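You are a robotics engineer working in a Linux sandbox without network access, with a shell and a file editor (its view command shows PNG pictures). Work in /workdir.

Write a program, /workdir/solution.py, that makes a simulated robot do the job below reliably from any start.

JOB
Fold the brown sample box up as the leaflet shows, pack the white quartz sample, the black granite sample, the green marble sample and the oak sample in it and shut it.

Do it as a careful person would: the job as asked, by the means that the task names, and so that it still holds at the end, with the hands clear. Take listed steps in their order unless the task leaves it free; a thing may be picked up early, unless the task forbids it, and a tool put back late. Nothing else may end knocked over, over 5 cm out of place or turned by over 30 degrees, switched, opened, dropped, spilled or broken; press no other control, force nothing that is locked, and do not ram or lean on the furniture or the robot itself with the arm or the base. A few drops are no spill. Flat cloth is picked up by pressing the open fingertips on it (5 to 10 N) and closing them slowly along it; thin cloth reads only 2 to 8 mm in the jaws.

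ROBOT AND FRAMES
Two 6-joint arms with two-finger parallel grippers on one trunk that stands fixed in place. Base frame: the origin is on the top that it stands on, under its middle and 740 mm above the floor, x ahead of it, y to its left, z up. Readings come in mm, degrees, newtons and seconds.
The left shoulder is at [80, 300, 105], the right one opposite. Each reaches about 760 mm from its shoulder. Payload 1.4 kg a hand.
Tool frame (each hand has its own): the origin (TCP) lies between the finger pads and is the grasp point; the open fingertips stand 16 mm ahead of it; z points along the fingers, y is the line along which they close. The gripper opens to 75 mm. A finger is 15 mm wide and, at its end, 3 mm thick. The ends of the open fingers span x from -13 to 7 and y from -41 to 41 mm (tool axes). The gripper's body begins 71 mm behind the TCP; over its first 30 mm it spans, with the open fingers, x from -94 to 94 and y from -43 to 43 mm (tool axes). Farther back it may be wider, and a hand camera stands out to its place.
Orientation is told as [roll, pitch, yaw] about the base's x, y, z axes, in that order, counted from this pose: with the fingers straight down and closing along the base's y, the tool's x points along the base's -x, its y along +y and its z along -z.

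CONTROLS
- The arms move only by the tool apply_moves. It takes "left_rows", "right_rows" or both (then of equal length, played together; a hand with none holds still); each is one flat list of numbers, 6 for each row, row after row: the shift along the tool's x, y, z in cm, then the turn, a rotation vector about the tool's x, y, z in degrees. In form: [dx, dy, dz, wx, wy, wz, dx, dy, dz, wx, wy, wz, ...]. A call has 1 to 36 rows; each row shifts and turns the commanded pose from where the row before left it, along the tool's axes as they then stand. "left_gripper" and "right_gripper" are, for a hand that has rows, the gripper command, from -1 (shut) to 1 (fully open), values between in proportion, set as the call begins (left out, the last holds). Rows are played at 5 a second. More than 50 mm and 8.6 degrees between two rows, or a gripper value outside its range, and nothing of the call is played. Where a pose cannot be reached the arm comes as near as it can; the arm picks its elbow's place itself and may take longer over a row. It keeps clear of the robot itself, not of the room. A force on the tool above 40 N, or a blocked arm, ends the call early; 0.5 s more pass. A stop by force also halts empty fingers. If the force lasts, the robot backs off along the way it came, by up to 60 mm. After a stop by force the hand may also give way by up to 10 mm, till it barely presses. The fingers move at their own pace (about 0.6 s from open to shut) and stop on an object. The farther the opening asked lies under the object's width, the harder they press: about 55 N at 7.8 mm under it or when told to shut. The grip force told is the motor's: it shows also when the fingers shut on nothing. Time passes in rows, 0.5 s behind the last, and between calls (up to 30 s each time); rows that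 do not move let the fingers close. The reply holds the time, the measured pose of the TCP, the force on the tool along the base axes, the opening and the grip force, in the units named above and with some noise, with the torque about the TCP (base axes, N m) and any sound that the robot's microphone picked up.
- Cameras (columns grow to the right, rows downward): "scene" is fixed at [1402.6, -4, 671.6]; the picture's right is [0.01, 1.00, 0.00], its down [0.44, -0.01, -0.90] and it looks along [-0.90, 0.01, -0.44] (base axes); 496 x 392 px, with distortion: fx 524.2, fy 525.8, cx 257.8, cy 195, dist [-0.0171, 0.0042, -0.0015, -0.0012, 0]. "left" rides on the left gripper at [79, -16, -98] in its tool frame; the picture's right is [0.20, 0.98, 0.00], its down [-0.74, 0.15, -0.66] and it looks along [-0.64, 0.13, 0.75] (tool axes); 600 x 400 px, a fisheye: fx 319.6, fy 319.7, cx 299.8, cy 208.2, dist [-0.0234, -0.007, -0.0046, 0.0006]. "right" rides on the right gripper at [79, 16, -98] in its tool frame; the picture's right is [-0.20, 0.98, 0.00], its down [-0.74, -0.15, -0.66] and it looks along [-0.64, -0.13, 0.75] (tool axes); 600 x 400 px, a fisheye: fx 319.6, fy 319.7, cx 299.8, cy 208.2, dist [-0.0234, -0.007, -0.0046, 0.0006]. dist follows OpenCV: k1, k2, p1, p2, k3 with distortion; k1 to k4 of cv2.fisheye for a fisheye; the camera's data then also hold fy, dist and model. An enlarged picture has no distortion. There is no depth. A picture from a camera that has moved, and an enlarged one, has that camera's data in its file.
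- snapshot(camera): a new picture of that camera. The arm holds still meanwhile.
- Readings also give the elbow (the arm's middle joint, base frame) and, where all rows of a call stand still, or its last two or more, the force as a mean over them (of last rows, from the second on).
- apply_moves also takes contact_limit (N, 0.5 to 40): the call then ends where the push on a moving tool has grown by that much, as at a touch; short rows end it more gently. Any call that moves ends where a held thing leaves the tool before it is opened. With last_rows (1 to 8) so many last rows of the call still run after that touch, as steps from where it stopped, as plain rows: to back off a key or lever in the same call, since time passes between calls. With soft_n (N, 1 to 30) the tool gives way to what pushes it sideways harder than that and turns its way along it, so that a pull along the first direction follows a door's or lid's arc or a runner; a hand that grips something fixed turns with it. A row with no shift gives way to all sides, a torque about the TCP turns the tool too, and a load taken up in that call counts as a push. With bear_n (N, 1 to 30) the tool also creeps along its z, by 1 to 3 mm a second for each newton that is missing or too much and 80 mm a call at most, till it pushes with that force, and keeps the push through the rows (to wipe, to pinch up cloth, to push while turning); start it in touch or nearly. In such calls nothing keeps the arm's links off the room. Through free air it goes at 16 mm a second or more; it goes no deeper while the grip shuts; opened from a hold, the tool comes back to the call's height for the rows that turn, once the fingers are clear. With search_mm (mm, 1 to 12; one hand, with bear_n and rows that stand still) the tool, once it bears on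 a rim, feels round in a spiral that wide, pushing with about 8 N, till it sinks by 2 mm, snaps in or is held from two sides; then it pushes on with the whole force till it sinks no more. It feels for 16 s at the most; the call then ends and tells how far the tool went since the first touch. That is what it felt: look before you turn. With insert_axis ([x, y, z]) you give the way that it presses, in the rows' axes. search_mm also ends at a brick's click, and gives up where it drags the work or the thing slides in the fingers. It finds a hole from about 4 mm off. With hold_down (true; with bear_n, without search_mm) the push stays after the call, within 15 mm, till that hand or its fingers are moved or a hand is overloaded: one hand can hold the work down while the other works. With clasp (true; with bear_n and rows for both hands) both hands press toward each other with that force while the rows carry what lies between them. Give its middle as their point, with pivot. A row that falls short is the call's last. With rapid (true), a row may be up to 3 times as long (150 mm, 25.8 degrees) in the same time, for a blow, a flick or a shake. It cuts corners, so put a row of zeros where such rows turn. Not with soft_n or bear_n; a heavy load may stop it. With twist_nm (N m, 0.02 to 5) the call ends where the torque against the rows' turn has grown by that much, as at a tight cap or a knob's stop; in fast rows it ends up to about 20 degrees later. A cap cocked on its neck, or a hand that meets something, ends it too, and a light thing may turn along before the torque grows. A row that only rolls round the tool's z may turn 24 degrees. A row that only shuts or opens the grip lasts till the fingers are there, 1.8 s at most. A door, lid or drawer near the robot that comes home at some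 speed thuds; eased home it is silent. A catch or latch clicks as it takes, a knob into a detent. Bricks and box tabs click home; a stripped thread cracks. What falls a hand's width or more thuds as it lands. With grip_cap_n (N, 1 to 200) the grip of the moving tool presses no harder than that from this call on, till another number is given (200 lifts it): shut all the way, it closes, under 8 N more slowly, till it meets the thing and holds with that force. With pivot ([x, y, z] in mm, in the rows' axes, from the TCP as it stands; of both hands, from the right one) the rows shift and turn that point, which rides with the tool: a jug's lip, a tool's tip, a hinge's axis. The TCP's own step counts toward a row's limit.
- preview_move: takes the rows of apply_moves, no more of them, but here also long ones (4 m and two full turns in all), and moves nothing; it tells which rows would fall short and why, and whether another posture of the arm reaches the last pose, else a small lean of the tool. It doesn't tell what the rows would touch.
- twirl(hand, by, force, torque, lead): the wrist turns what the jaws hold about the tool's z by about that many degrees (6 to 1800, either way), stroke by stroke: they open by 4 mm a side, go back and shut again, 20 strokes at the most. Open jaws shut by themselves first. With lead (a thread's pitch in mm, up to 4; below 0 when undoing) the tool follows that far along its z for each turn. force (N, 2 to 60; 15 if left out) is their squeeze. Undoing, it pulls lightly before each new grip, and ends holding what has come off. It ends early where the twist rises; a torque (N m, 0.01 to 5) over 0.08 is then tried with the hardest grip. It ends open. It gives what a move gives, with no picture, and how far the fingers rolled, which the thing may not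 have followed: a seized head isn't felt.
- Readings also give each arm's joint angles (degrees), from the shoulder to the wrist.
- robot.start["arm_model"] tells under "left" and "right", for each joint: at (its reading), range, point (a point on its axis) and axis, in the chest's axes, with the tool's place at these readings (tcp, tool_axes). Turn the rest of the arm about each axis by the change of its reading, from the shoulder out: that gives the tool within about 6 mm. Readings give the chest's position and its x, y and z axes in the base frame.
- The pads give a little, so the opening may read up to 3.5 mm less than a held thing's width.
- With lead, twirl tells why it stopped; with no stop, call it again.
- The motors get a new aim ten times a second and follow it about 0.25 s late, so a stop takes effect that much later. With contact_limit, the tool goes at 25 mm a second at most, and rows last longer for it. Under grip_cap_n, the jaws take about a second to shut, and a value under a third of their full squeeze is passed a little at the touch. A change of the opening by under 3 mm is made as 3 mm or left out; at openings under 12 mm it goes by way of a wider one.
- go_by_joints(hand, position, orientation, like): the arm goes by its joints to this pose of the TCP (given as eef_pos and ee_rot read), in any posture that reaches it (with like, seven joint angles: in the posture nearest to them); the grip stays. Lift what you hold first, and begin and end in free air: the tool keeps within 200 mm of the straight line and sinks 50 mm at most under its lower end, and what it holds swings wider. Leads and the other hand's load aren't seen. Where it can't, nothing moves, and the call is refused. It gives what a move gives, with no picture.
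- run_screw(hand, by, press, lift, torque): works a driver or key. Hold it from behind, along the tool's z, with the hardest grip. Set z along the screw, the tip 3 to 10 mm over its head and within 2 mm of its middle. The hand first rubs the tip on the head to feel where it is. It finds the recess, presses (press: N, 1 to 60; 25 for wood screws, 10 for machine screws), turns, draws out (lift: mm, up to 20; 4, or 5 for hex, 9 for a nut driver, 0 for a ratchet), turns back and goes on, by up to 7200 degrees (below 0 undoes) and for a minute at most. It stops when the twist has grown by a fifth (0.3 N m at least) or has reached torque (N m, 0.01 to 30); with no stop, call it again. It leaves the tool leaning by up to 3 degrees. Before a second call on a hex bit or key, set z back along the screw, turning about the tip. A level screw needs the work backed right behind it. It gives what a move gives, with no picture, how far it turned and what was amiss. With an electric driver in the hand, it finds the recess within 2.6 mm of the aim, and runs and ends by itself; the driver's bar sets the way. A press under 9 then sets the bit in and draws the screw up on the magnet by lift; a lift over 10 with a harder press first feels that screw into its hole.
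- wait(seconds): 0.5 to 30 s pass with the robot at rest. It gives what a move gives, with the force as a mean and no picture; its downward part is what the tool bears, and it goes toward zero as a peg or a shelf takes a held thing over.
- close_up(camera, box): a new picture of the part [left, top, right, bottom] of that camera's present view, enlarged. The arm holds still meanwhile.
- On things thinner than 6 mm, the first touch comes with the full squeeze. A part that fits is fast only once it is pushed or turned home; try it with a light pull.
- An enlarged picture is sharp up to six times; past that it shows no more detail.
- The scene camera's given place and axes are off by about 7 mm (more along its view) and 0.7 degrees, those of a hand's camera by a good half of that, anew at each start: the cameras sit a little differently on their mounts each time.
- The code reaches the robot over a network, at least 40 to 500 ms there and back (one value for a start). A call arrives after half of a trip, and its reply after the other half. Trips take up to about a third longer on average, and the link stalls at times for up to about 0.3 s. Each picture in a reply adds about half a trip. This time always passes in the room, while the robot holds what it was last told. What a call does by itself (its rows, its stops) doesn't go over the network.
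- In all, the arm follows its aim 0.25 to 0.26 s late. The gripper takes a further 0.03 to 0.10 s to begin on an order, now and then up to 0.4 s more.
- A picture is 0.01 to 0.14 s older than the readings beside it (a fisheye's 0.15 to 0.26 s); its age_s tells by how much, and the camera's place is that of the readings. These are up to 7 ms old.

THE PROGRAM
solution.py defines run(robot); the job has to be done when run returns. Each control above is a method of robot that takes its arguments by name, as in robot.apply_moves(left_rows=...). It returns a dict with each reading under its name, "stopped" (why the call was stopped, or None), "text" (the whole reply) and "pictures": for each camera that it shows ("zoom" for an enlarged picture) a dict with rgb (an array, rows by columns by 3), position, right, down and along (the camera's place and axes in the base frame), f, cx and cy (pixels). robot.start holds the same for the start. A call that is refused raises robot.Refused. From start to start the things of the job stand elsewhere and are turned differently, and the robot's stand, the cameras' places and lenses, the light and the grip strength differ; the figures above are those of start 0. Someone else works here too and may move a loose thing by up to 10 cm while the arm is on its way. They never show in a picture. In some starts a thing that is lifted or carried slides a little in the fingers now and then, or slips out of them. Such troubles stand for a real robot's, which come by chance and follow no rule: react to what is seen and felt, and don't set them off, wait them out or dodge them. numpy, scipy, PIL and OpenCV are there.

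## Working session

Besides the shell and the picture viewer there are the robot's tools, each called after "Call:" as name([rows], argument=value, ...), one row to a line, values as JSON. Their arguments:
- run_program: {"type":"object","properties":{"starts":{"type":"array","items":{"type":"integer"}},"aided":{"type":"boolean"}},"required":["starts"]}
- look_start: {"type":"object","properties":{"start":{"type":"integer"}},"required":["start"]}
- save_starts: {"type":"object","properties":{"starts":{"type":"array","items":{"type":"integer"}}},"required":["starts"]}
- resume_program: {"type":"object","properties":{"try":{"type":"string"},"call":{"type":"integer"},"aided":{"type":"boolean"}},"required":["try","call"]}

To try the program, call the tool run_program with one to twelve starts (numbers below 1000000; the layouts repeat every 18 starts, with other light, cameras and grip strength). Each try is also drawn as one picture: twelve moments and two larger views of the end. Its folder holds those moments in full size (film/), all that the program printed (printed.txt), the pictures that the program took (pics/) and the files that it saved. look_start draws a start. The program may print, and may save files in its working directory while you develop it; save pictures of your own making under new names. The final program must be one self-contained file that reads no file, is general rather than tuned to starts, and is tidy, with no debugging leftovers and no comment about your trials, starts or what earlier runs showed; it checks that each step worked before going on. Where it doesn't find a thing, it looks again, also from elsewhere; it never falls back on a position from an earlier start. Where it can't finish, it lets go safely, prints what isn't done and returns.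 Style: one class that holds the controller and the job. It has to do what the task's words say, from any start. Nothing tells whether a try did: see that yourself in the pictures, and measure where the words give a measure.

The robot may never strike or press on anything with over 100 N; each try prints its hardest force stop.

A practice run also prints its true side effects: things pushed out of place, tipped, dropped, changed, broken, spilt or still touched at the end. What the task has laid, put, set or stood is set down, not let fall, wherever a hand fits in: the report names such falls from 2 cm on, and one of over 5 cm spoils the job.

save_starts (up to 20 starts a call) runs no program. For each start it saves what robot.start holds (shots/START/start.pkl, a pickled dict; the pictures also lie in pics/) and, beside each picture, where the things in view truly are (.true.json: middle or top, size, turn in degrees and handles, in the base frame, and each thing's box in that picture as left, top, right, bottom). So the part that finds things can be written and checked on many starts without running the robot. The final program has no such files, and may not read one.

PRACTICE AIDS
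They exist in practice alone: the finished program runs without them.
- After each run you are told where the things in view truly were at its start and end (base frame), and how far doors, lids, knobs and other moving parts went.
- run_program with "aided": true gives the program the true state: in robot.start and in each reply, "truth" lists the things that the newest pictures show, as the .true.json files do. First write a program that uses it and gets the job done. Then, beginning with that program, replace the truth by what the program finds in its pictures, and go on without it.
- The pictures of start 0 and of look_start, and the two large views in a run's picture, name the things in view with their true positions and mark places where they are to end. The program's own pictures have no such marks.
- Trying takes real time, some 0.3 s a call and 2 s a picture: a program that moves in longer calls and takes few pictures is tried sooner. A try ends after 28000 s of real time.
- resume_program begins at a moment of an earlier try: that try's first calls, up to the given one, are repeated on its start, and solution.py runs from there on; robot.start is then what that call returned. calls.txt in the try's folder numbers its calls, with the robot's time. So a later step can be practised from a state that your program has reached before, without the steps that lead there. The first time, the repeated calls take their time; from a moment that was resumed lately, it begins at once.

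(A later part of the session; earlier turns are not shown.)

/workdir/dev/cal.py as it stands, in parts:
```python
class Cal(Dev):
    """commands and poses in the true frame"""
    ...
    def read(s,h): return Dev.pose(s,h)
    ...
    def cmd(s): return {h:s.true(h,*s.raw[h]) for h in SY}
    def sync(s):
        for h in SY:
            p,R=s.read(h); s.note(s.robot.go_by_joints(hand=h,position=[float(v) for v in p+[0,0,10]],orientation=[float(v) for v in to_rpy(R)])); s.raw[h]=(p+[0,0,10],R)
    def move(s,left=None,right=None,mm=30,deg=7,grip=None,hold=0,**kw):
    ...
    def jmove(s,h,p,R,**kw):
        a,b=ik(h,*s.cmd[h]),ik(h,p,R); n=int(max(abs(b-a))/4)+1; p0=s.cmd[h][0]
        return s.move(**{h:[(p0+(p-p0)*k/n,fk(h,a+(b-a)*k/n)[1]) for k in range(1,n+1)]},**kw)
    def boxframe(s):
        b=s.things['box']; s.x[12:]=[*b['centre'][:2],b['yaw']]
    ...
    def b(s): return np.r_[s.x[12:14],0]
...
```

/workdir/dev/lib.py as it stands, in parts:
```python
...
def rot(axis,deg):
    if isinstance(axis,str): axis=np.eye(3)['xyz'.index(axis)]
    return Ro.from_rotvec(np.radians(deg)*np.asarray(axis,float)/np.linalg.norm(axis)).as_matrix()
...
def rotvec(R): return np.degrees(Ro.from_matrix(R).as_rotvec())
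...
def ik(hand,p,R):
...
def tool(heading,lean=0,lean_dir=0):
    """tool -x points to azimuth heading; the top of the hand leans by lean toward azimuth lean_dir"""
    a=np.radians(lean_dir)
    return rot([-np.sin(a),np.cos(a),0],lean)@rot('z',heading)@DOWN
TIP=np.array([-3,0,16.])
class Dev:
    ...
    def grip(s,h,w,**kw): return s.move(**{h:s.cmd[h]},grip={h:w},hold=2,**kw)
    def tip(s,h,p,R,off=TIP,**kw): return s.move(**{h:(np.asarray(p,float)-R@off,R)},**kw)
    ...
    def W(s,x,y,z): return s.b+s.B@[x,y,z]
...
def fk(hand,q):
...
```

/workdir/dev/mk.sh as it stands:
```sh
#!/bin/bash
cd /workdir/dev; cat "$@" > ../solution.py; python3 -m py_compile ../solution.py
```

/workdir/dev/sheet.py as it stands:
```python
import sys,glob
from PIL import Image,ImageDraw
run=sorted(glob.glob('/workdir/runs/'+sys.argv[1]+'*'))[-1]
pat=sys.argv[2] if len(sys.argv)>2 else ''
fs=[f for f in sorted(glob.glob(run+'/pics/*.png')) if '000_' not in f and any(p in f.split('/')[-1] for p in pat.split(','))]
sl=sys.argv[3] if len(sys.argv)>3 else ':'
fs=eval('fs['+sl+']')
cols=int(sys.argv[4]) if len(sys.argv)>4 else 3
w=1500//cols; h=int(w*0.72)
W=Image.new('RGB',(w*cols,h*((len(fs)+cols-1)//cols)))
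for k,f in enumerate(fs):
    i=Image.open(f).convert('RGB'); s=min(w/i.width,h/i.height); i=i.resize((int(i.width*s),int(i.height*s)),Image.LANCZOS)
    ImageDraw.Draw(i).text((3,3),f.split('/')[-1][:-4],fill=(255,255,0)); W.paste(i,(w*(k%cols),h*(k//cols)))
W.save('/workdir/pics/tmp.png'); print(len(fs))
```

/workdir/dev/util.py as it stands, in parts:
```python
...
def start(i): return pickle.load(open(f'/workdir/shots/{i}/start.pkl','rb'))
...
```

View /workdir/pics/tmp.png

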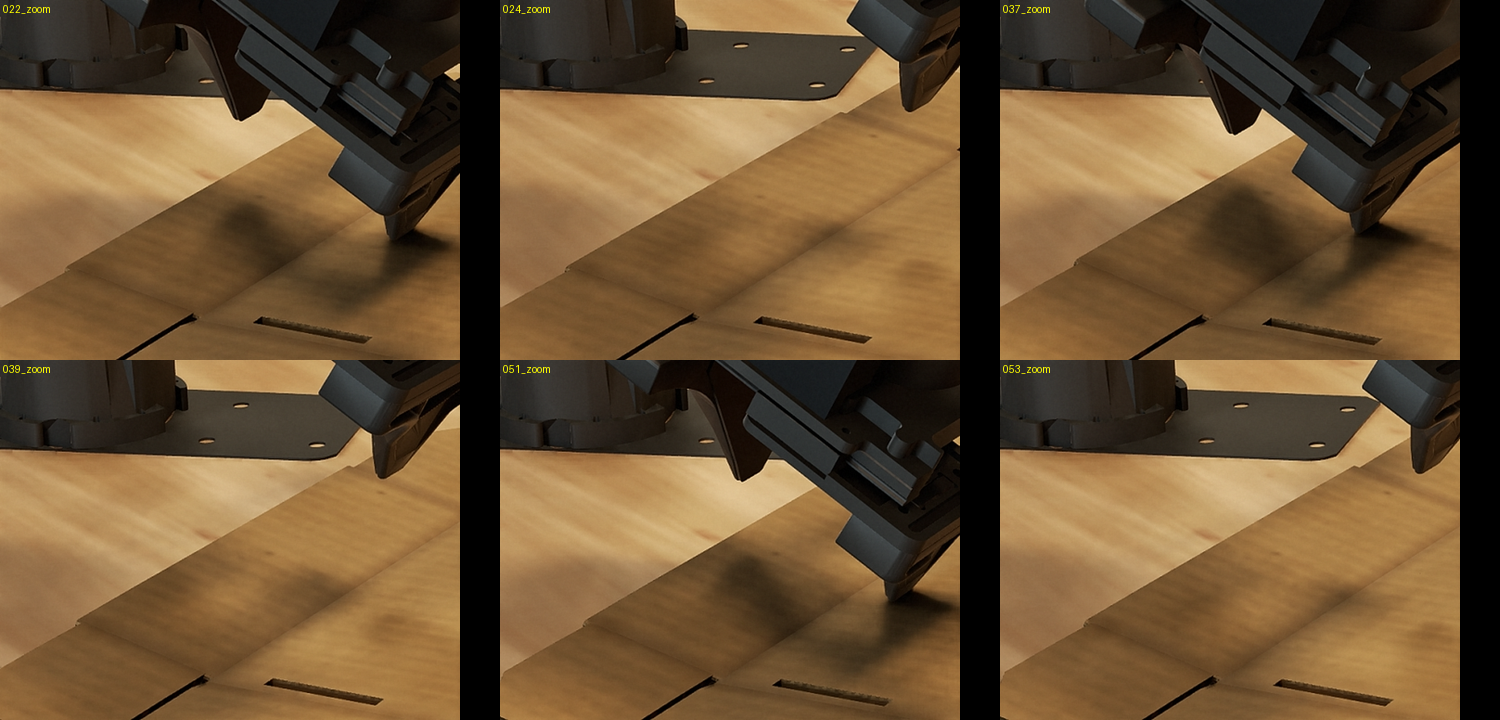

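```bash
cd /workdir/dev
cat > xp.py <<'EOF'
STATE=None
class X(Cal):
    """exploration: known calibration, box pose from truth"""
    def __init__(s,robot):
        s.hist={}; s.ncall=-1
        Cal.__init__(s,robot)
        s.x[:12]=[-1.1,0.9,-0.9,0.3,2.5,0.2,-1.6,1.4,-1.0,1.9,0.3,-2.6]; s.mount={'left':np.array([3.5,-6,3.6]),'right':np.array([1.9,-.9,0])}
        if STATE:
            st=pickle.loads(bytes.fromhex(STATE)); s.__dict__.update(st); s.note(robot.start); s.ncall-=1
        else:
            s.scene={k:v for k,v in robot.start['pictures']['scene'].items() if k!='rgb'}; s.sync()
        s.boxframe()
    def note(s,r):
        s.ncall+=1; return Cal.note(s,r)
    def mark(s,tag):
        print('MARK',tag,s.ncall)
        open(f'state_{s.ncall}.txt','w').write(pickle.dumps({k:getattr(s,k) for k in ('raw','things','scene','ncall')}).hex())
    def zoom(s,P,half=130):
        c=s.scene; d=np.asarray(P)-c['position']; z=d@c['along']; u=c['cx']+c['f']*(d@c['right'])/z; v=c['cy']+c['f']*(d@c['down'])/z; k=half*c['f']/z
        return s.note(s.robot.close_up(camera='scene',box=[float(max(0,u-k)),float(max(0,v-k*.79)),float(min(496,u+k)),float(min(392,v+k*.79))]))
    def op(s,h): return s.r[h+'_opening']
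    def rep(s,h,tag,off=TIP):
        p,R=s.pose(h); c,C=s.cmd[h]; b=s.things['box']
        ab=lambda k:''.join(w[0] for w in k.split()).upper() if k not in('lid','lid flap') else k[-4:].strip()
        snd=[l for l in s.r['text'].split('\n') if 'click' in l or 'thud' in l or 'sound' in l]
        print(f"{tag:9s}{h[0]} {s.r['time_s']:.0f}s tip",(p+R@off-s.b)@s.B,'cmd',(c+C@off-s.b)@s.B,'F',np.array(s.r[h+'_wrist_force'])@s.B,'op',s.op(h),s.r[h+'_finger_force'],'|',' '.join(f"{ab(k)}={v['now']:.0f}" for k,v in s.things.items() if 'now' in v and abs(v['now'])>1.5),'|',*b['centre'],b['yaw'],b['tilt'],*snd)
    def hinge(s,xy,out,head):
        """frame of a crease: point xy and outward azimuth out in box axes; the hand heads along out+head"""
        o=s.W(*xy,0); az=s.yaw+out; u=rot('z',az)[:,0]; sg=-np.sign(head)
        def pose(d,z,lean,w=0,along=0):
            R=tool(az+head,lean,az+180); off=np.array([-3,-sg*w/2,16])
            return o+u*d+[0,0,z]+rot('z',az+90)[:,0]*along-R@off,R
        return pose
    def pinch_roll(s,h,F,L,roll=28,cap=12,w0=75):
        d0=L+4-w0
        s.move(**{h:F(d0,25,-2,w0)},grip={h:w0}); s.move(**{h:F(d0,-18,-2,w0)},mm=10); s.rep(h,'press')
        s.move(**{h:F(d0+3,-18,-2,w0-6)},grip={h:0},grip_cap_n=cap,hold=2); s.rep(h,'pinch')
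        w1=s.op(h); D=w1-L; way=[]
        for a in np.linspace(0,roll,8):
            th=np.radians(a)+np.arcsin(D*np.sin(np.radians(a))/L); w=np.hypot(D+L*np.cos(th),L*np.sin(th)); way.append(F(-D,-20,a,w))
        s.move(**{h:way}); s.rep(h,'roll')
        s.move(**{h:F(-D,15,roll,w)},grip={h:75},hold=1,grip_cap_n=200); s.rep(h,'free')
EOF
cat > res.sh <<'EOF'
#!/bin/bash
# res.sh RUN CALL files... : build with the saved state
cd /workdir/dev; run=$(ls -d ../runs/$1* | tail -1); n=$2; shift; shift
cat "$@" > ../solution.py; echo "STATE='$(cat $run/state_$n.txt)'" >> ../solution.py; python3 -m py_compile ../solution.py; basename $run
EOF
chmod +x res.sh
cat > e7.py <<'EOF'
def run(robot):
    d=X(robot)
    for h,sx,head in (('right',-1,90),('left',1,-90)):
        d.boxframe()
        F=d.hinge((sx*76.5,0),90-90*sx,head)
        d.jmove(h,*F(-20,80,0,75))
        d.pinch_roll(h,F,48)
        d.boxframe(); F=d.hinge((sx*76.5,0),90-90*sx,head)
        P=d.W(sx*90,0,20); d.zoom(P,90)
        d.move(**{h:[F(70,60,0),F(60,2,-45,-60)]},grip={h:60}); d.rep(h,'beside')
        d.move(**{h:F(28,2,-45,-60)},mm=10); d.rep(h,'under'); d.zoom(P,90)
        arc=lambda th,r=15:F(r*np.cos(np.radians(th)),1.5+r*np.sin(np.radians(th)),th-90)
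        d.move(**{h:[F(20,7,-45,-20)]},grip={h:20},hold=1); d.rep(h,'half')
        d.move(**{h:arc(45)},grip={h:0},hold=2,grip_cap_n=30); d.rep(h,'grip'); d.zoom(P,90)
        for th in (60,90,105,115):
            p,R=arc(th); d.move(**{h:(p-[0,0,6],R)},deg=5); d.rep(h,f'arc{th}')
        d.zoom(P,90)
        p,R=arc(90); d.move(**{h:(p-[0,0,2],R)}); d.rep(h,'back')
        d.grip(h,40); d.rep(h,'open')
        d.move(**{h:[F(0,100,0),F(120,100,0)]}); d.rep(h,'away')
    d.mark('sides')
EOF
./mk.sh lib.py vis.py cal.py xp.py e7.py
```

```text
(no output)
```

Call:
run_program(starts=[6], aided=true)

```text
start 6: the program ran to its end; ended at 71 s after 44 calls; force stops 0; side effects: none; picture: runs/014_start6/film.png
truly, at the start (base frame, mm): brown sample box middle [239.0, -90.0, 2.0], turned 73.0 degrees; white quartz sample middle [400.0, 159.0, 14.0], turned -176.0 degrees; brown sample box inside top [237.0, -89.0, 3.0], turned 73.0 degrees; black granite sample middle [308.0, 244.0, 14.0], turned -176.0 degrees; green marble sample middle [321.0, 148.0, 14.0], turned -168.0 degrees; oak sample middle [388.0, 254.0, 14.0], turned -175.0 degrees; blue sample tray middle [354.0, 201.0, 6.0], turned -172.0 degrees; brown sample box left front ear middle [307.0, -216.0, 2.0], turned to -0.0 degrees (shut 90.0, open 0.0); brown sample box inner wall middle [387.0, -135.0, 2.0], turned to -0.0 degrees (shut 90.0, open 0.0); brown sample box wall top middle [361.0, -127.0, 2.0], turned to -0.0 degrees (shut 90.0, open 0.0); brown sample box front wall middle [335.0, -119.0, 2.0], turned to -0.0 degrees (shut 90.0, open 0.0); brown sample box left side middle [209.0, -186.0, 2.0], turned to -0.0 degrees (shut 90.0, open 0.0); brown sample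 box right front ear middle [366.0, -24.0, 2.0], turned to -0.0 degrees (shut 90.0, open 0.0); brown sample box right side middle [268.0, 6.0, 2.0], turned to -0.0 degrees (shut 90.0, open 0.0); brown sample box left back ear middle [114.0, -157.0, 2.0], turned to 0.0 degrees (shut 90.0, open 0.0); brown sample box right back ear middle [172.0, 35.0, 2.0], turned to 0.0 degrees (shut 90.0, open 0.0)
truly, at the end (base frame, mm): brown sample box middle [242.0, -56.0, 2.0], turned 76.0 degrees; white quartz sample middle [400.0, 159.0, 14.0], turned -176.0 degrees; brown sample box inside top [241.0, -55.0, 3.0], turned 76.0 degrees; black granite sample middle [308.0, 244.0, 14.0], turned -176.0 degrees; green marble sample middle [321.0, 148.0, 14.0], turned -168.0 degrees; oak sample middle [388.0, 254.0, 14.0], turned -175.0 degrees; blue sample tray middle [354.0, 201.0, 6.0], turned -172.0 degrees; brown sample box right side middle [266.0, 42.0, 2.0], turned to -0.0 degrees (shut 90.0, open 0.0); brown sample box left side middle [218.0, -153.0, 4.0], turned to 6.1 degrees (shut 90.0, open 0.0); brown sample box right back ear middle [169.0, 66.0, 2.0], turned to 0.2 degrees (shut 90.0, open 0.0); brown sample box right front ear middle [366.0, 17.0, 2.0], turned to 0.1 degrees (shut 90.0, open 0.0); brown sample box left back ear middle [121.0, -129.0, 4.0], turned to 0.1 degrees (shut 90.0, open 0.0); brown sample box left front ear middle [317.0, -178.0, 4.0], turned to -0.0 degrees (shut 90.0, open 0.0); brown sample box back wall middle [144.0, -32.0, 2.0], turned to 0.0 degrees (shut 90.0, open 0.0); brown sample box front wall middle [340.0, -80.0, 2.0], turned to 0.0 degrees (shut 90.0, open 0.0); brown sample box right lid wing middle [70.0, 80.0, 2.0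], turned to 0.0 degrees (shut 90.0, open 0.0)
truly, parts that move: brown sample box left front ear turns from 90 (shut) to 0 (open) degrees: -0 at the start, -0 to -0 on the way, -0 at the end; brown sample box inner wall turns from 90 (shut) to 0 (open) degrees: -0 at the start, -0 to -0 on the way, -0 at the end; brown sample box wall top turns from 90 (shut) to 0 (open) degrees: -0 at the start, -0 to -0 on the way, -0 at the end; brown sample box front wall turns from 90 (shut) to 0 (open) degrees: -0 at the start, -0.1 to 0.1 on the way, 0 at the end; brown sample box left side turns from 90 (shut) to 0 (open) degrees: -0 at the start, -0 to 7.8 on the way, 6.1 at the end; brown sample box right front ear turns from 90 (shut) to 0 (open) degrees: -0 at the start, -0 to 0.1 on the way, 0.1 at the end; brown sample box right side turns from 90 (shut) to 0 (open) degrees: -0 at the start, -0 to 1.2 on the way, -0 at the end; brown sample box left back ear turns from 90 (shut) to 0 (open) degrees: 0 at the start, 0 to 0.1 on the way, 0.1 at the end
 41.4 | LS=6 | 243.0 -58.0 2.0 76.0 0
arc105   r 30s tip [-74.9  -0.2  10.3] cmd [-72.6   0.   10. ] F [-3.6  1.8 -1.4] op 0.0 41.1 | LS=6 | 243.0 -58.0 2.0 76.0 0
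arc115   r 32s tip [-73.   -0.2   9.1] cmd [-70.2  -0.    9.1] F [-0.9 -0.7  1.7] op 0.0 41.1 | LS=6 | 243.0 -58.0 2.0 76.0 0
back     r 33s tip [-78.6  -0.6  14.8] cmd [-76.5  -0.   14.5] F [ 2.8  0.3 -0.7] op 0.0 41.5 | LS=6 | 243.0 -58.0 2.0 76.0 0
open     r 35s tip [-78.7  -0.3  14.7] cmd [-76.5   0.   14.5] F [ 1.3 -0.2  0.5] op 40.0 0.0 | LS=6 | 243.0 -58.0 2.0 76.0 0
away     r 37s tip [-194.4    0.1  107.3] cmd [-196.5    0.   100. ] F [ 1.7  1.8 -2.4] op 40.0 0.1 | LS=6 | 243.0 -58.0 2.0 76.0 0
press    l 43s tip [89.8 -0.4  0. ] cmd [ 91.   -0.  -19.3] F [-2.4 -4.9 12.2] op 75.0 0.1 | LS=6 | 243.0 -58.0 2.0 76.0 0
pinch    l 49s tip [92.1  0.2 -0.2] cmd [ 91.    0.  -19.2] F [ 2.3 -0.8  9.1] op 58.3 7.6 | LS=6 | 243.0 -58.0 2.0 76.0 0
roll     l 51s tip [88.6  0.3 11.9] cmd [91.3  0.  -6.7] F [4.1 4.5 7.6] op 36.9 0.1 | LS=6 | 244.0 -54.0 2.0 76.0 0
free     l 52s tip [93.2 -1.  29.9] cmd [91.3 -0.  28.3] F [ 5.9  5.1 -0.1] op 75.0 0.1 | LS=6 | 242.0 -56.0 2.0 76.0 0
beside   l 56s tip [113.8  -0.5  23.6] cmd [115.3   0.   23.2] F [-0.7  1.6  0.9] op 60.1 0.1 | LS=6 | 242.0 -56.0 2.0 76.0 0
under    l 57s tip [82.7 -0.2 25.1] cmd [83.3 -0.  23.2] F [0.9 4.7 0.2] op 60.1 0.1 | LS=6 | 242.0 -56.0 2.0 76.0 0
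half     l 58s tip [89.  -0.2 16.3] cmd [89.4 -0.  14.1] F [-1.  -4.3 -0.4] op 20.1 0.1 | LS=6 | 242.0 -56.0 2.0 76.0 0
grip     l 60s tip [87.7 -1.  14.5] cmd [87.1 -0.  12.1] F [-0.9  0.8 -2.9] op 0.0 31.4 | LS=6 | 242.0 -56.0 2.0 76.0 0
arc60    l 61s tip [84.2 -0.1 10. ] cmd [84.  -0.   8.5] F [ 1.8  2.9 -1. ] op 0.0 31.5 | LS=6 | 242.0 -56.0 2.0 76.0 0
arc90    l 63s tip [76.6  0.2 11.8] cmd [76.5 -0.  10.5] F [ 2.7  2.7 -0.9] op 0.0 30.4 | LS=6 | 242.0 -56.0 2.0 76.0 0
arc105   l 64s tip [73.2  0.1 11.7] cmd [72.6  0.  10. ] F [ 3.3  3.6 -0.2] op 0.0 31.4 | LS=6 | 242.0 -56.0 2.0 76.0 0
arc115   l 66s tip [70.7  1.  10.4] cmd [70.2 -0.   9.1] F [ 8.5  6.7 -0.6] op 0.0 31.6 | LS=6 | 242.0 -56.0 2.0 76.0 0
back     l 67s tip [74.6  0.8 14. ] cmd [76.5 -0.  14.5] F [-4.3 -6.7  0.5] op 0.0 31.6 | LS=6 | 242.0 -56.0 2.0 76.0 0
open     l 69s tip [76.   1.1 14. ] cmd [76.5 -0.  14.5] F [-1.4  0.1 -0.6] op 40.0 0.1 | LS=6 | 242.0 -56.0 2.0 76.0 0
away     l 71s tip [196.   -1.5  99.4] cmd [196.5   0.  100. ] F [-2.5 -5.7  2.2] op 40.0 0.0 | LS=6 | 242.0 -56.0 2.0 76.0 0
MARK sides 44
```

```bash
cd /workdir/dev; head -12 ../runs/014_start6/printed.txt; python3 sheet.py 014 zoom : 4
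```

```text
press    r 8s tip [-90.   -0.9   1.4] cmd [-91.    0.  -19.3] F [ 0.2 -1.1 21.9] op 74.7 0.2 |  | 239.0 -90.0 2.0 73.0 0
pinch    r 14s tip [-90.7  -0.7   1.2] cmd [-91.    0.  -19.2] F [-2.5 -1.2 21.3] op 71.0 7.7 |  | 239.0 -91.0 2.0 73.0 0
roll     r 17s tip [-81.2  -0.3  10.8] cmd [-83.1  -0.   -4.3] F [2.1 0.5 7. ] op 38.8 0.0 | LS=7 | 238.0 -96.0 2.0 72.0 0
free     r 18s tip [-85.1  -2.3  29.7] cmd [-83.1  -0.   30.7] F [ 0.7  0.1 -0.9] op 74.7 0.2 | LS=7 | 237.0 -96.0 2.0 72.0 0
["right hand out of reach, approached as far as the arm can: row 12 (row 12: the arm would meet the robot's body; short by 4.0 mm and 3.0 degrees)"]
beside   r 22s tip [-116.6    0.4   27. ] cmd [-115.3    0.    23.2] F [0.  0.3 0.4] op 59.5 0.1 | LS=7 | 237.0 -96.0 2.0 72.0 0
under    r 23s tip [-86.3  -0.7  24.8] cmd [-83.3   0.   23.2] F [-0.3 -4.3  1.8] op 59.5 0.0 | LS=7 | 240.0 -79.0 2.0 74.0 0
half     r 24s tip [-92.8   0.3  16.3] cmd [-89.4   0.   14.1] F [0.6 0.5 1.2] op 19.5 0.1 | LS=8 | 242.0 -63.0 2.0 75.0 0
grip     r 26s tip [-89.8   0.1  13.4] cmd [-87.1   0.   12.1] F [-1.9 -4.7  0.6] op 0.0 41.6 | LS=8 | 243.0 -59.0 2.0 75.0 0
arc60    r 27s tip [-86.6  -0.1  10.4] cmd [-84.    0.    8.5] F [-0.6  0.9  0.3] op 0.0 41.1 | LS=5 | 243.0 -59.0 2.0 75.0 0
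arc90    r 29s tip [-80.3   0.5  10.4] cmd [-76.5   0.   10.5] F [-1.6  1.4 -0.2] op 0.0 41.4 | LS=6 | 243.0 -58.0 2.0 76.0 0
arc105   r 30s tip [-74.9  -0.2  10.3] cmd [-72.6   0.   10. ] F [-3.6  1.8 -1.4] op 0.0 41.1 | LS=6 | 243.0 -58.0 2.0 76.0 0
8
```

View /workdir/pics/tmp.png

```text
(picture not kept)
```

```bash
cd /workdir/dev; cat > e8.py <<'EOF'
def run(robot):
    d=X(robot); log=[]
    def rec(h,tag):
        d.note(robot.wait(seconds=0.6))
        log.append((h,tag,ik(h,*d.raw[h]),ik(h,*d.read(h)),np.r_[d.r[h+'_wrist_force'],d.r[h+'_ft_torque']]))
    for h,P,hd in (('right',np.array([330,-230,0.]),0),('left',np.array([560,250,0.]),-60)):
        R=tool(hd)
        d.jmove(h,P+[0,0,60],R,grip={h:0}); rec(h,'free')
        d.tip(h,P+[0,0,10],R); rec(h,'free')
        for o in ((0,0,-10),(0,0,-25),(14,0,-25),(-14,0,-25),(0,18,-25),(0,-18,-25),(0,0,-25),(0,0,-5)):
            d.tip(h,P+o,R,mm=10); rec(h,'c')
        d.tip(h,P+[0,0,60],R); rec(h,'free')
    pickle.dump(log,open('log.pkl','wb'))
EOF
./mk.sh lib.py vis.py cal.py xp.py e8.py
```

```text
(no output)
```

Call:
run_program(starts=[6], aided=true)

```text
start 6: the program crashed; ended at 30 s after 24 calls; force stops 0; side effects: none; picture: runs/015_start6/film.png
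truly, at the start (base frame, mm): brown sample box middle [239.0, -90.0, 2.0], turned 73.0 degrees; white quartz sample middle [400.0, 159.0, 14.0], turned -176.0 degrees; brown sample box inside top [237.0, -89.0, 3.0], turned 73.0 degrees; black granite sample middle [308.0, 244.0, 14.0], turned -176.0 degrees; green marble sample middle [321.0, 148.0, 14.0], turned -168.0 degrees; oak sample middle [388.0, 254.0, 14.0], turned -175.0 degrees; blue sample tray middle [354.0, 201.0, 6.0], turned -172.0 degrees; brown sample box left front ear middle [307.0, -216.0, 2.0], turned to -0.0 degrees (shut 90.0, open 0.0); brown sample box inner wall middle [387.0, -135.0, 2.0], turned to -0.0 degrees (shut 90.0, open 0.0); brown sample box wall top middle [361.0, -127.0, 2.0], turned to -0.0 degrees (shut 90.0, open 0.0); brown sample box front wall middle [335.0, -119.0, 2.0], turned to -0.0 degrees (shut 90.0, open 0.0); brown sample box left side middle [209.0, -186.0, 2.0], turned to -0.0 degrees (shut 90.0, open 0.0); brown sample box right front ear middle [366.0, -24.0, 2.0], turned to -0.0 degrees (shut 90.0, open 0.0); brown sample box right side middle [268.0, 6.0, 2.0], turned to -0.0 degrees (shut 90.0, open 0.0); brown sample box left back ear middle [114.0, -157.0, 2.0], turned to 0.0 degrees (shut 90.0, open 0.0); brown sample box right back ear middle [172.0, 35.0, 2.0], turned to 0.0 degrees (shut 90.0, open 0.0)
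truly, at the end (base frame, mm): brown sample box middle [239.0, -90.0, 2.0], turned 73.0 degrees; white quartz sample middle [400.0, 159.0, 14.0], turned -176.0 degrees; brown sample box inside top [237.0, -89.0, 3.0], turned 73.0 degrees; black granite sample middle [308.0, 244.0, 14.0], turned -176.0 degrees; green marble sample middle [321.0, 148.0, 14.0], turned -168.0 degrees; oak sample middle [388.0, 254.0, 14.0], turned -175.0 degrees; brown sample box left front ear middle [307.0, -216.0, 2.0], turned to 0.0 degrees (shut 90.0, open 0.0); brown sample box wall top middle [361.0, -127.0, 2.0], turned to -0.0 degrees (shut 90.0, open 0.0); brown sample box front wall middle [335.0, -119.0, 2.0], turned to 0.0 degrees (shut 90.0, open 0.0); brown sample box inner wall middle [387.0, -135.0, 2.0], turned to 0.0 degrees (shut 90.0, open 0.0); brown sample box left side middle [209.0, -186.0, 2.0], turned to -0.0 degrees (shut 90.0, open 0.0); blue sample tray middle [354.0, 201.0, 6.0], turned -172.0 degrees; brown sample box right front ear middle [366.0, -24.0, 2.0], turned to 0.0 degrees (shut 90.0, open 0.0); brown sample box left back ear middle [114.0, -157.0, 2.0], turned to -0.0 degrees (shut 90.0, open 0.0); brown sample box right side middle [268.0, 6.0, 2.0], turned to 0.0 degrees (shut 90.0, open 0.0); brown sample box back wall middle [142.0, -60.0, 2.0], turned to -0.0 degrees (shut 90.0, open 0.0)
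truly, parts that move: brown sample box left front ear turns from 90 (shut) to 0 (open) degrees: -0 at the start, -0.2 to -0 on the way, 0 at the end; brown sample box inner wall turns from 90 (shut) to 0 (open) degrees: -0 at the start, -0 to -0 on the way, 0 at the end; brown sample box wall top turns from 90 (shut) to 0 (open) degrees: -0 at the start, -0 to -0 on the way, -0 at the end; brown sample box front wall turns from 90 (shut) to 0 (open) degrees: -0 at the start, -0 to -0 on the way, 0 at the end; brown sample box left side turns from 90 (shut) to 0 (open) degrees: -0 at the start, -0.1 to -0 on the way, -0 at the end; brown sample box right front ear turns from 90 (shut) to 0 (open) degrees: -0 at the start, -0 to -0 on the way, 0 at the end; brown sample box right side turns from 90 (shut) to 0 (open) degrees: -0 at the start, -0 to -0 on the way, 0 at the end; brown sample box left back ear turns from 90 (shut) to 0 (open) degrees: 0 at the start, 0 to 0 on the way, -0 at the end
Traceback (most recent call last):
  File "solution.py", line 330, in run
    d.jmove(h,P+[0,0,60],R,grip={h:0}); rec(h,'free')
    ~~~~~~~^^^^^^^^^^^^^^^^^^^^^^^^^^^
  File "solution.py", line 243, in jmove
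    a,b=ik(h,*s.cmd[h]),ik(h,p,R); n=int(max(abs(b-a))/4)+1; p0=s.cmd[h][0]
                                                 ~^~
TypeError: unsupported operand type(s) for -: 'NoneType' and 'float'
```

```bash
cd /workdir/dev; cat > t_k.py <<'EOF'
exec(open('lib.py').read())
import glob
np.set_printoptions(precision=2)
log=pickle.load(open(sorted(glob.glob('../runs/*/log.pkl'))[-1],'rb'))
def jac(h,q):
    p,R=fk(h,q); J=[]
    for e in np.eye(6):
        a,A=fk(h,q+e*.01); J.append(np.r_[(a-p)/1000,np.radians(rotvec(A@R.T))]/np.radians(.01))
    return np.array(J)
D=[];T=[]
for h,tag,qc,qm,w in log:
    t=-jac(h,qm)@w; dq=np.radians(qc-qm); D.append(dq); T.append(t); print(h[0],tag,'dq',np.degrees(dq),'tau',t,'F',w[:3])
D=np.array(D);T=np.array(T)
for i in range(6): print(i,np.polyfit(D[:,i],T[:,i],1),np.corrcoef(D[:,i],T[:,i])[0,1])
EOF
python3 t_k.py
```

```text
Traceback (most recent call last):
  File "/workdir/dev/t_k.py", line 4, in <module>
    log=pickle.load(open(sorted(glob.glob('../runs/*/log.pkl'))[-1],'rb'))
                         ~~~~~~~~~~~~~~~~~~~~~~~~~~~~~~~~~~~~~~^^^^
IndexError: list index out of range
```

```bash
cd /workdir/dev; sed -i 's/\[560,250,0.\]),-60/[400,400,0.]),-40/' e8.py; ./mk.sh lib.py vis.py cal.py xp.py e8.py
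```

```text
(no output)
```

Call:
run_program(starts=[6], aided=true)

```text
start 6: the program ran to its end; ended at 59 s after 46 calls; force stops 0; side effects: none; picture: runs/016_start6/film.png
truly, at the start (base frame, mm): brown sample box middle [239.0, -90.0, 2.0], turned 73.0 degrees; white quartz sample middle [400.0, 159.0, 14.0], turned -176.0 degrees; brown sample box inside top [237.0, -89.0, 3.0], turned 73.0 degrees; black granite sample middle [308.0, 244.0, 14.0], turned -176.0 degrees; green marble sample middle [321.0, 148.0, 14.0], turned -168.0 degrees; oak sample middle [388.0, 254.0, 14.0], turned -175.0 degrees; blue sample tray middle [354.0, 201.0, 6.0], turned -172.0 degrees; brown sample box left front ear middle [307.0, -216.0, 2.0], turned to -0.0 degrees (shut 90.0, open 0.0); brown sample box inner wall middle [387.0, -135.0, 2.0], turned to -0.0 degrees (shut 90.0, open 0.0); brown sample box wall top middle [361.0, -127.0, 2.0], turned to -0.0 degrees (shut 90.0, open 0.0); brown sample box front wall middle [335.0, -119.0, 2.0], turned to -0.0 degrees (shut 90.0, open 0.0); brown sample box left side middle [209.0, -186.0, 2.0], turned to -0.0 degrees (shut 90.0, open 0.0); brown sample box right front ear middle [366.0, -24.0, 2.0], turned to -0.0 degrees (shut 90.0, open 0.0); brown sample box right side middle [268.0, 6.0, 2.0], turned to -0.0 degrees (shut 90.0, open 0.0); brown sample box left back ear middle [114.0, -157.0, 2.0], turned to 0.0 degrees (shut 90.0, open 0.0); brown sample box right back ear middle [172.0, 35.0, 2.0], turned to 0.0 degrees (shut 90.0, open 0.0)
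truly, at the end (base frame, mm): brown sample box middle [239.0, -90.0, 2.0], turned 73.0 degrees; white quartz sample middle [400.0, 159.0, 14.0], turned -176.0 degrees; brown sample box inside top [237.0, -89.0, 3.0], turned 73.0 degrees; black granite sample middle [308.0, 244.0, 14.0], turned -176.0 degrees; green marble sample middle [321.0, 148.0, 14.0], turned -168.0 degrees; oak sample middle [388.0, 254.0, 14.0], turned -175.0 degrees; brown sample box left front ear middle [307.0, -216.0, 2.0], turned to 0.0 degrees (shut 90.0, open 0.0); brown sample box wall top middle [361.0, -127.0, 2.0], turned to -0.0 degrees (shut 90.0, open 0.0); brown sample box front wall middle [335.0, -119.0, 2.0], turned to 0.0 degrees (shut 90.0, open 0.0); brown sample box inner wall middle [387.0, -135.0, 2.0], turned to -0.0 degrees (shut 90.0, open 0.0); brown sample box left side middle [209.0, -186.0, 2.0], turned to -0.0 degrees (shut 90.0, open 0.0); blue sample tray middle [354.0, 201.0, 6.0], turned -172.0 degrees; brown sample box right front ear middle [366.0, -24.0, 2.0], turned to 0.0 degrees (shut 90.0, open 0.0); brown sample box left back ear middle [114.0, -157.0, 2.0], turned to -0.0 degrees (shut 90.0, open 0.0); brown sample box right side middle [268.0, 6.0, 2.0], turned to 0.0 degrees (shut 90.0, open 0.0); brown sample box back wall middle [142.0, -60.0, 2.0], turned to -0.0 degrees (shut 90.0, open 0.0)
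truly, parts that move: brown sample box left front ear turns from 90 (shut) to 0 (open) degrees: -0 at the start, -0.2 to -0 on the way, 0 at the end; brown sample box inner wall turns from 90 (shut) to 0 (open) degrees: -0 at the start, -0 to -0 on the way, -0 at the end; brown sample box wall top turns from 90 (shut) to 0 (open) degrees: -0 at the start, -0 to -0 on the way, -0 at the end; brown sample box front wall turns from 90 (shut) to 0 (open) degrees: -0 at the start, -0 to -0 on the way, 0 at the end; brown sample box left side turns from 90 (shut) to 0 (open) degrees: -0 at the start, -0.1 to -0 on the way, -0 at the end; brown sample box right front ear turns from 90 (shut) to 0 (open) degrees: -0 at the start, -0 to -0 on the way, 0 at the end; brown sample box right side turns from 90 (shut) to 0 (open) degrees: -0 at the start, -0 to -0 on the way, 0 at the end; brown sample box left back ear turns from 90 (shut) to 0 (open) degrees: 0 at the start, 0 to 0 on the way, -0 at the end
```

```bash
cd /workdir/dev; python3 t_k.py
```

```text
r free dq [-0.02 -0.06 -0.08 -0.05 -0.04 -0.11] tau [-0.02  0.29  0.78  0.43  0.02  0.02] F [2.  0.5 0.9]
r free dq [ 0.09  0.11  0.34 -0.23 -0.03  0.01] tau [0.2  0.18 0.2  0.02 0.1  0.05] F [ 0.4 -0.7  0.7]
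r c dq [ 0.11  1.06  1.26 -1.98 -0.1   0.03] tau [ 0.19  1.96  2.04  0.19 -0.06 -0.  ] F [ 2.1 -0.1  7.1]
r c dq [ 0.13  2.54  2.82 -4.92 -0.07  0.05] tau [ 0.16  4.09  3.6  -0.26 -0.04 -0.  ] F [ 2.   0.  15.9]
r c dq [-0.11  2.96  1.55 -6.32 -0.17 -0.41] tau [ 0.04  3.44  1.55 -1.48 -0.09 -0.03] F [-3.2 -0.8 14.6]
r c dq [ 0.4   2.98  3.01 -2.51  0.17  0.38] tau [ 0.63  4.86  4.31 -0.23  0.18  0.11] F [ 2.  -1.9 19.1]
r c dq [ 0.97  2.96  2.19 -5.17  3.13  1.07] tau [ 1.19  3.84  2.41 -1.07  0.61  0.2 ] F [-0.4 -4.4 15.8]
r c dq [-0.45  2.82  2.45 -3.94 -3.68 -0.66] tau [-0.7   4.46  4.02 -0.16 -0.75 -0.19] F [ 1.6  3.  17.2]
r c dq [ 0.37  3.34  1.9  -4.05 -0.6   0.3 ] tau [ 0.33  3.85  2.43 -1.06  0.04  0.11] F [-1.5 -1.8 16. ]
r c dq [ 0.37  1.32 -0.26  0.04 -0.63  0.29] tau [ 0.18  0.44 -1.02 -1.23  0.05  0.14] F [-4.6 -2.2  3.1]
r free dq [ 0.07 -0.23 -0.15  0.09 -0.48  0.08] tau [ 0.1  -0.37 -0.42 -0.02  0.02  0.06] F [-0.3 -0.6 -1.5]
l free dq [ 0.11 -0.05  0.23 -0.21 -0.13 -0.01] tau [-0.03 -0.22 -0.3  -0.13  0.03  0.06] F [-0.6 -0.2 -0.6]
l free dq [ 0.21  0.2   0.16 -0.27 -0.11  0.09] tau [-0.03  0.34  0.25  0.01 -0.01  0.04] F [0.1 0.  1. ]
l c dq [ 0.18  0.69  1.03 -1.56 -0.18 -0.03] tau [ 0.26  1.97  2.12  0.58 -0.07 -0.09] F [3.3 0.2 5.3]
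l c dq [ 0.45  2.21  2.16 -3.85 -0.71  0.36] tau [ 0.68  4.37  3.8   0.43 -0.13 -0.08] F [ 4.1 -0.8 12.8]
l c dq [ 0.17  2.62  1.02 -5.46 -0.72  0.24] tau [ 0.03  3.25  1.02 -1.19 -0.2   0.09] F [-3.7 -1.  10.6]
l c dq [ 0.77  2.58  2.11 -1.07 -0.52  0.4 ] tau [1.29 3.78 3.03 0.19 0.22 0.09] F [ 2.5 -3.3 11.4]
l c dq [ 1.41  2.96  1.39 -4.06  2.21  1.15] tau [ 1.91  3.7   1.4  -1.19  0.55  0.3 ] F [-2.3 -6.4 12.2]
l c dq [-0.64  2.32  1.67 -2.55 -3.09 -0.54] tau [-0.49  3.43  2.25 -0.26 -0.49 -0.09] F [-0.2  1.5 10.6]
l c dq [ 0.73  2.77  1.23 -2.85 -1.37  0.55] tau [ 0.36  3.31  1.31 -1.02 -0.21  0.17] F [-2.8 -2.  11. ]
l c dq [ 0.15  1.25 -0.67  0.25 -0.32  0.06] tau [-0.23 -0.2  -1.35 -1.11 -0.18  0.12] F [-4.5 -0.6  0.6]
l free dq [ 0.06 -0.16 -0.42  0.47 -0.35 -0.06] tau [-0.1  -0.15  0.03  0.16 -0.08 -0.02] F [ 0.4  0.4 -0.6]
0 [70.4  -0.04] 0.9266884491468108
1 [77.11  0.03] 0.9178136259214676
2 [81.41 -0.09] 0.9521246690878317
3 [ 8.16 -0.06] 0.473466379501569
4 [11.15  0.05] 0.9356645694384906
5 [12.47  0.02] 0.8502239702576648
```

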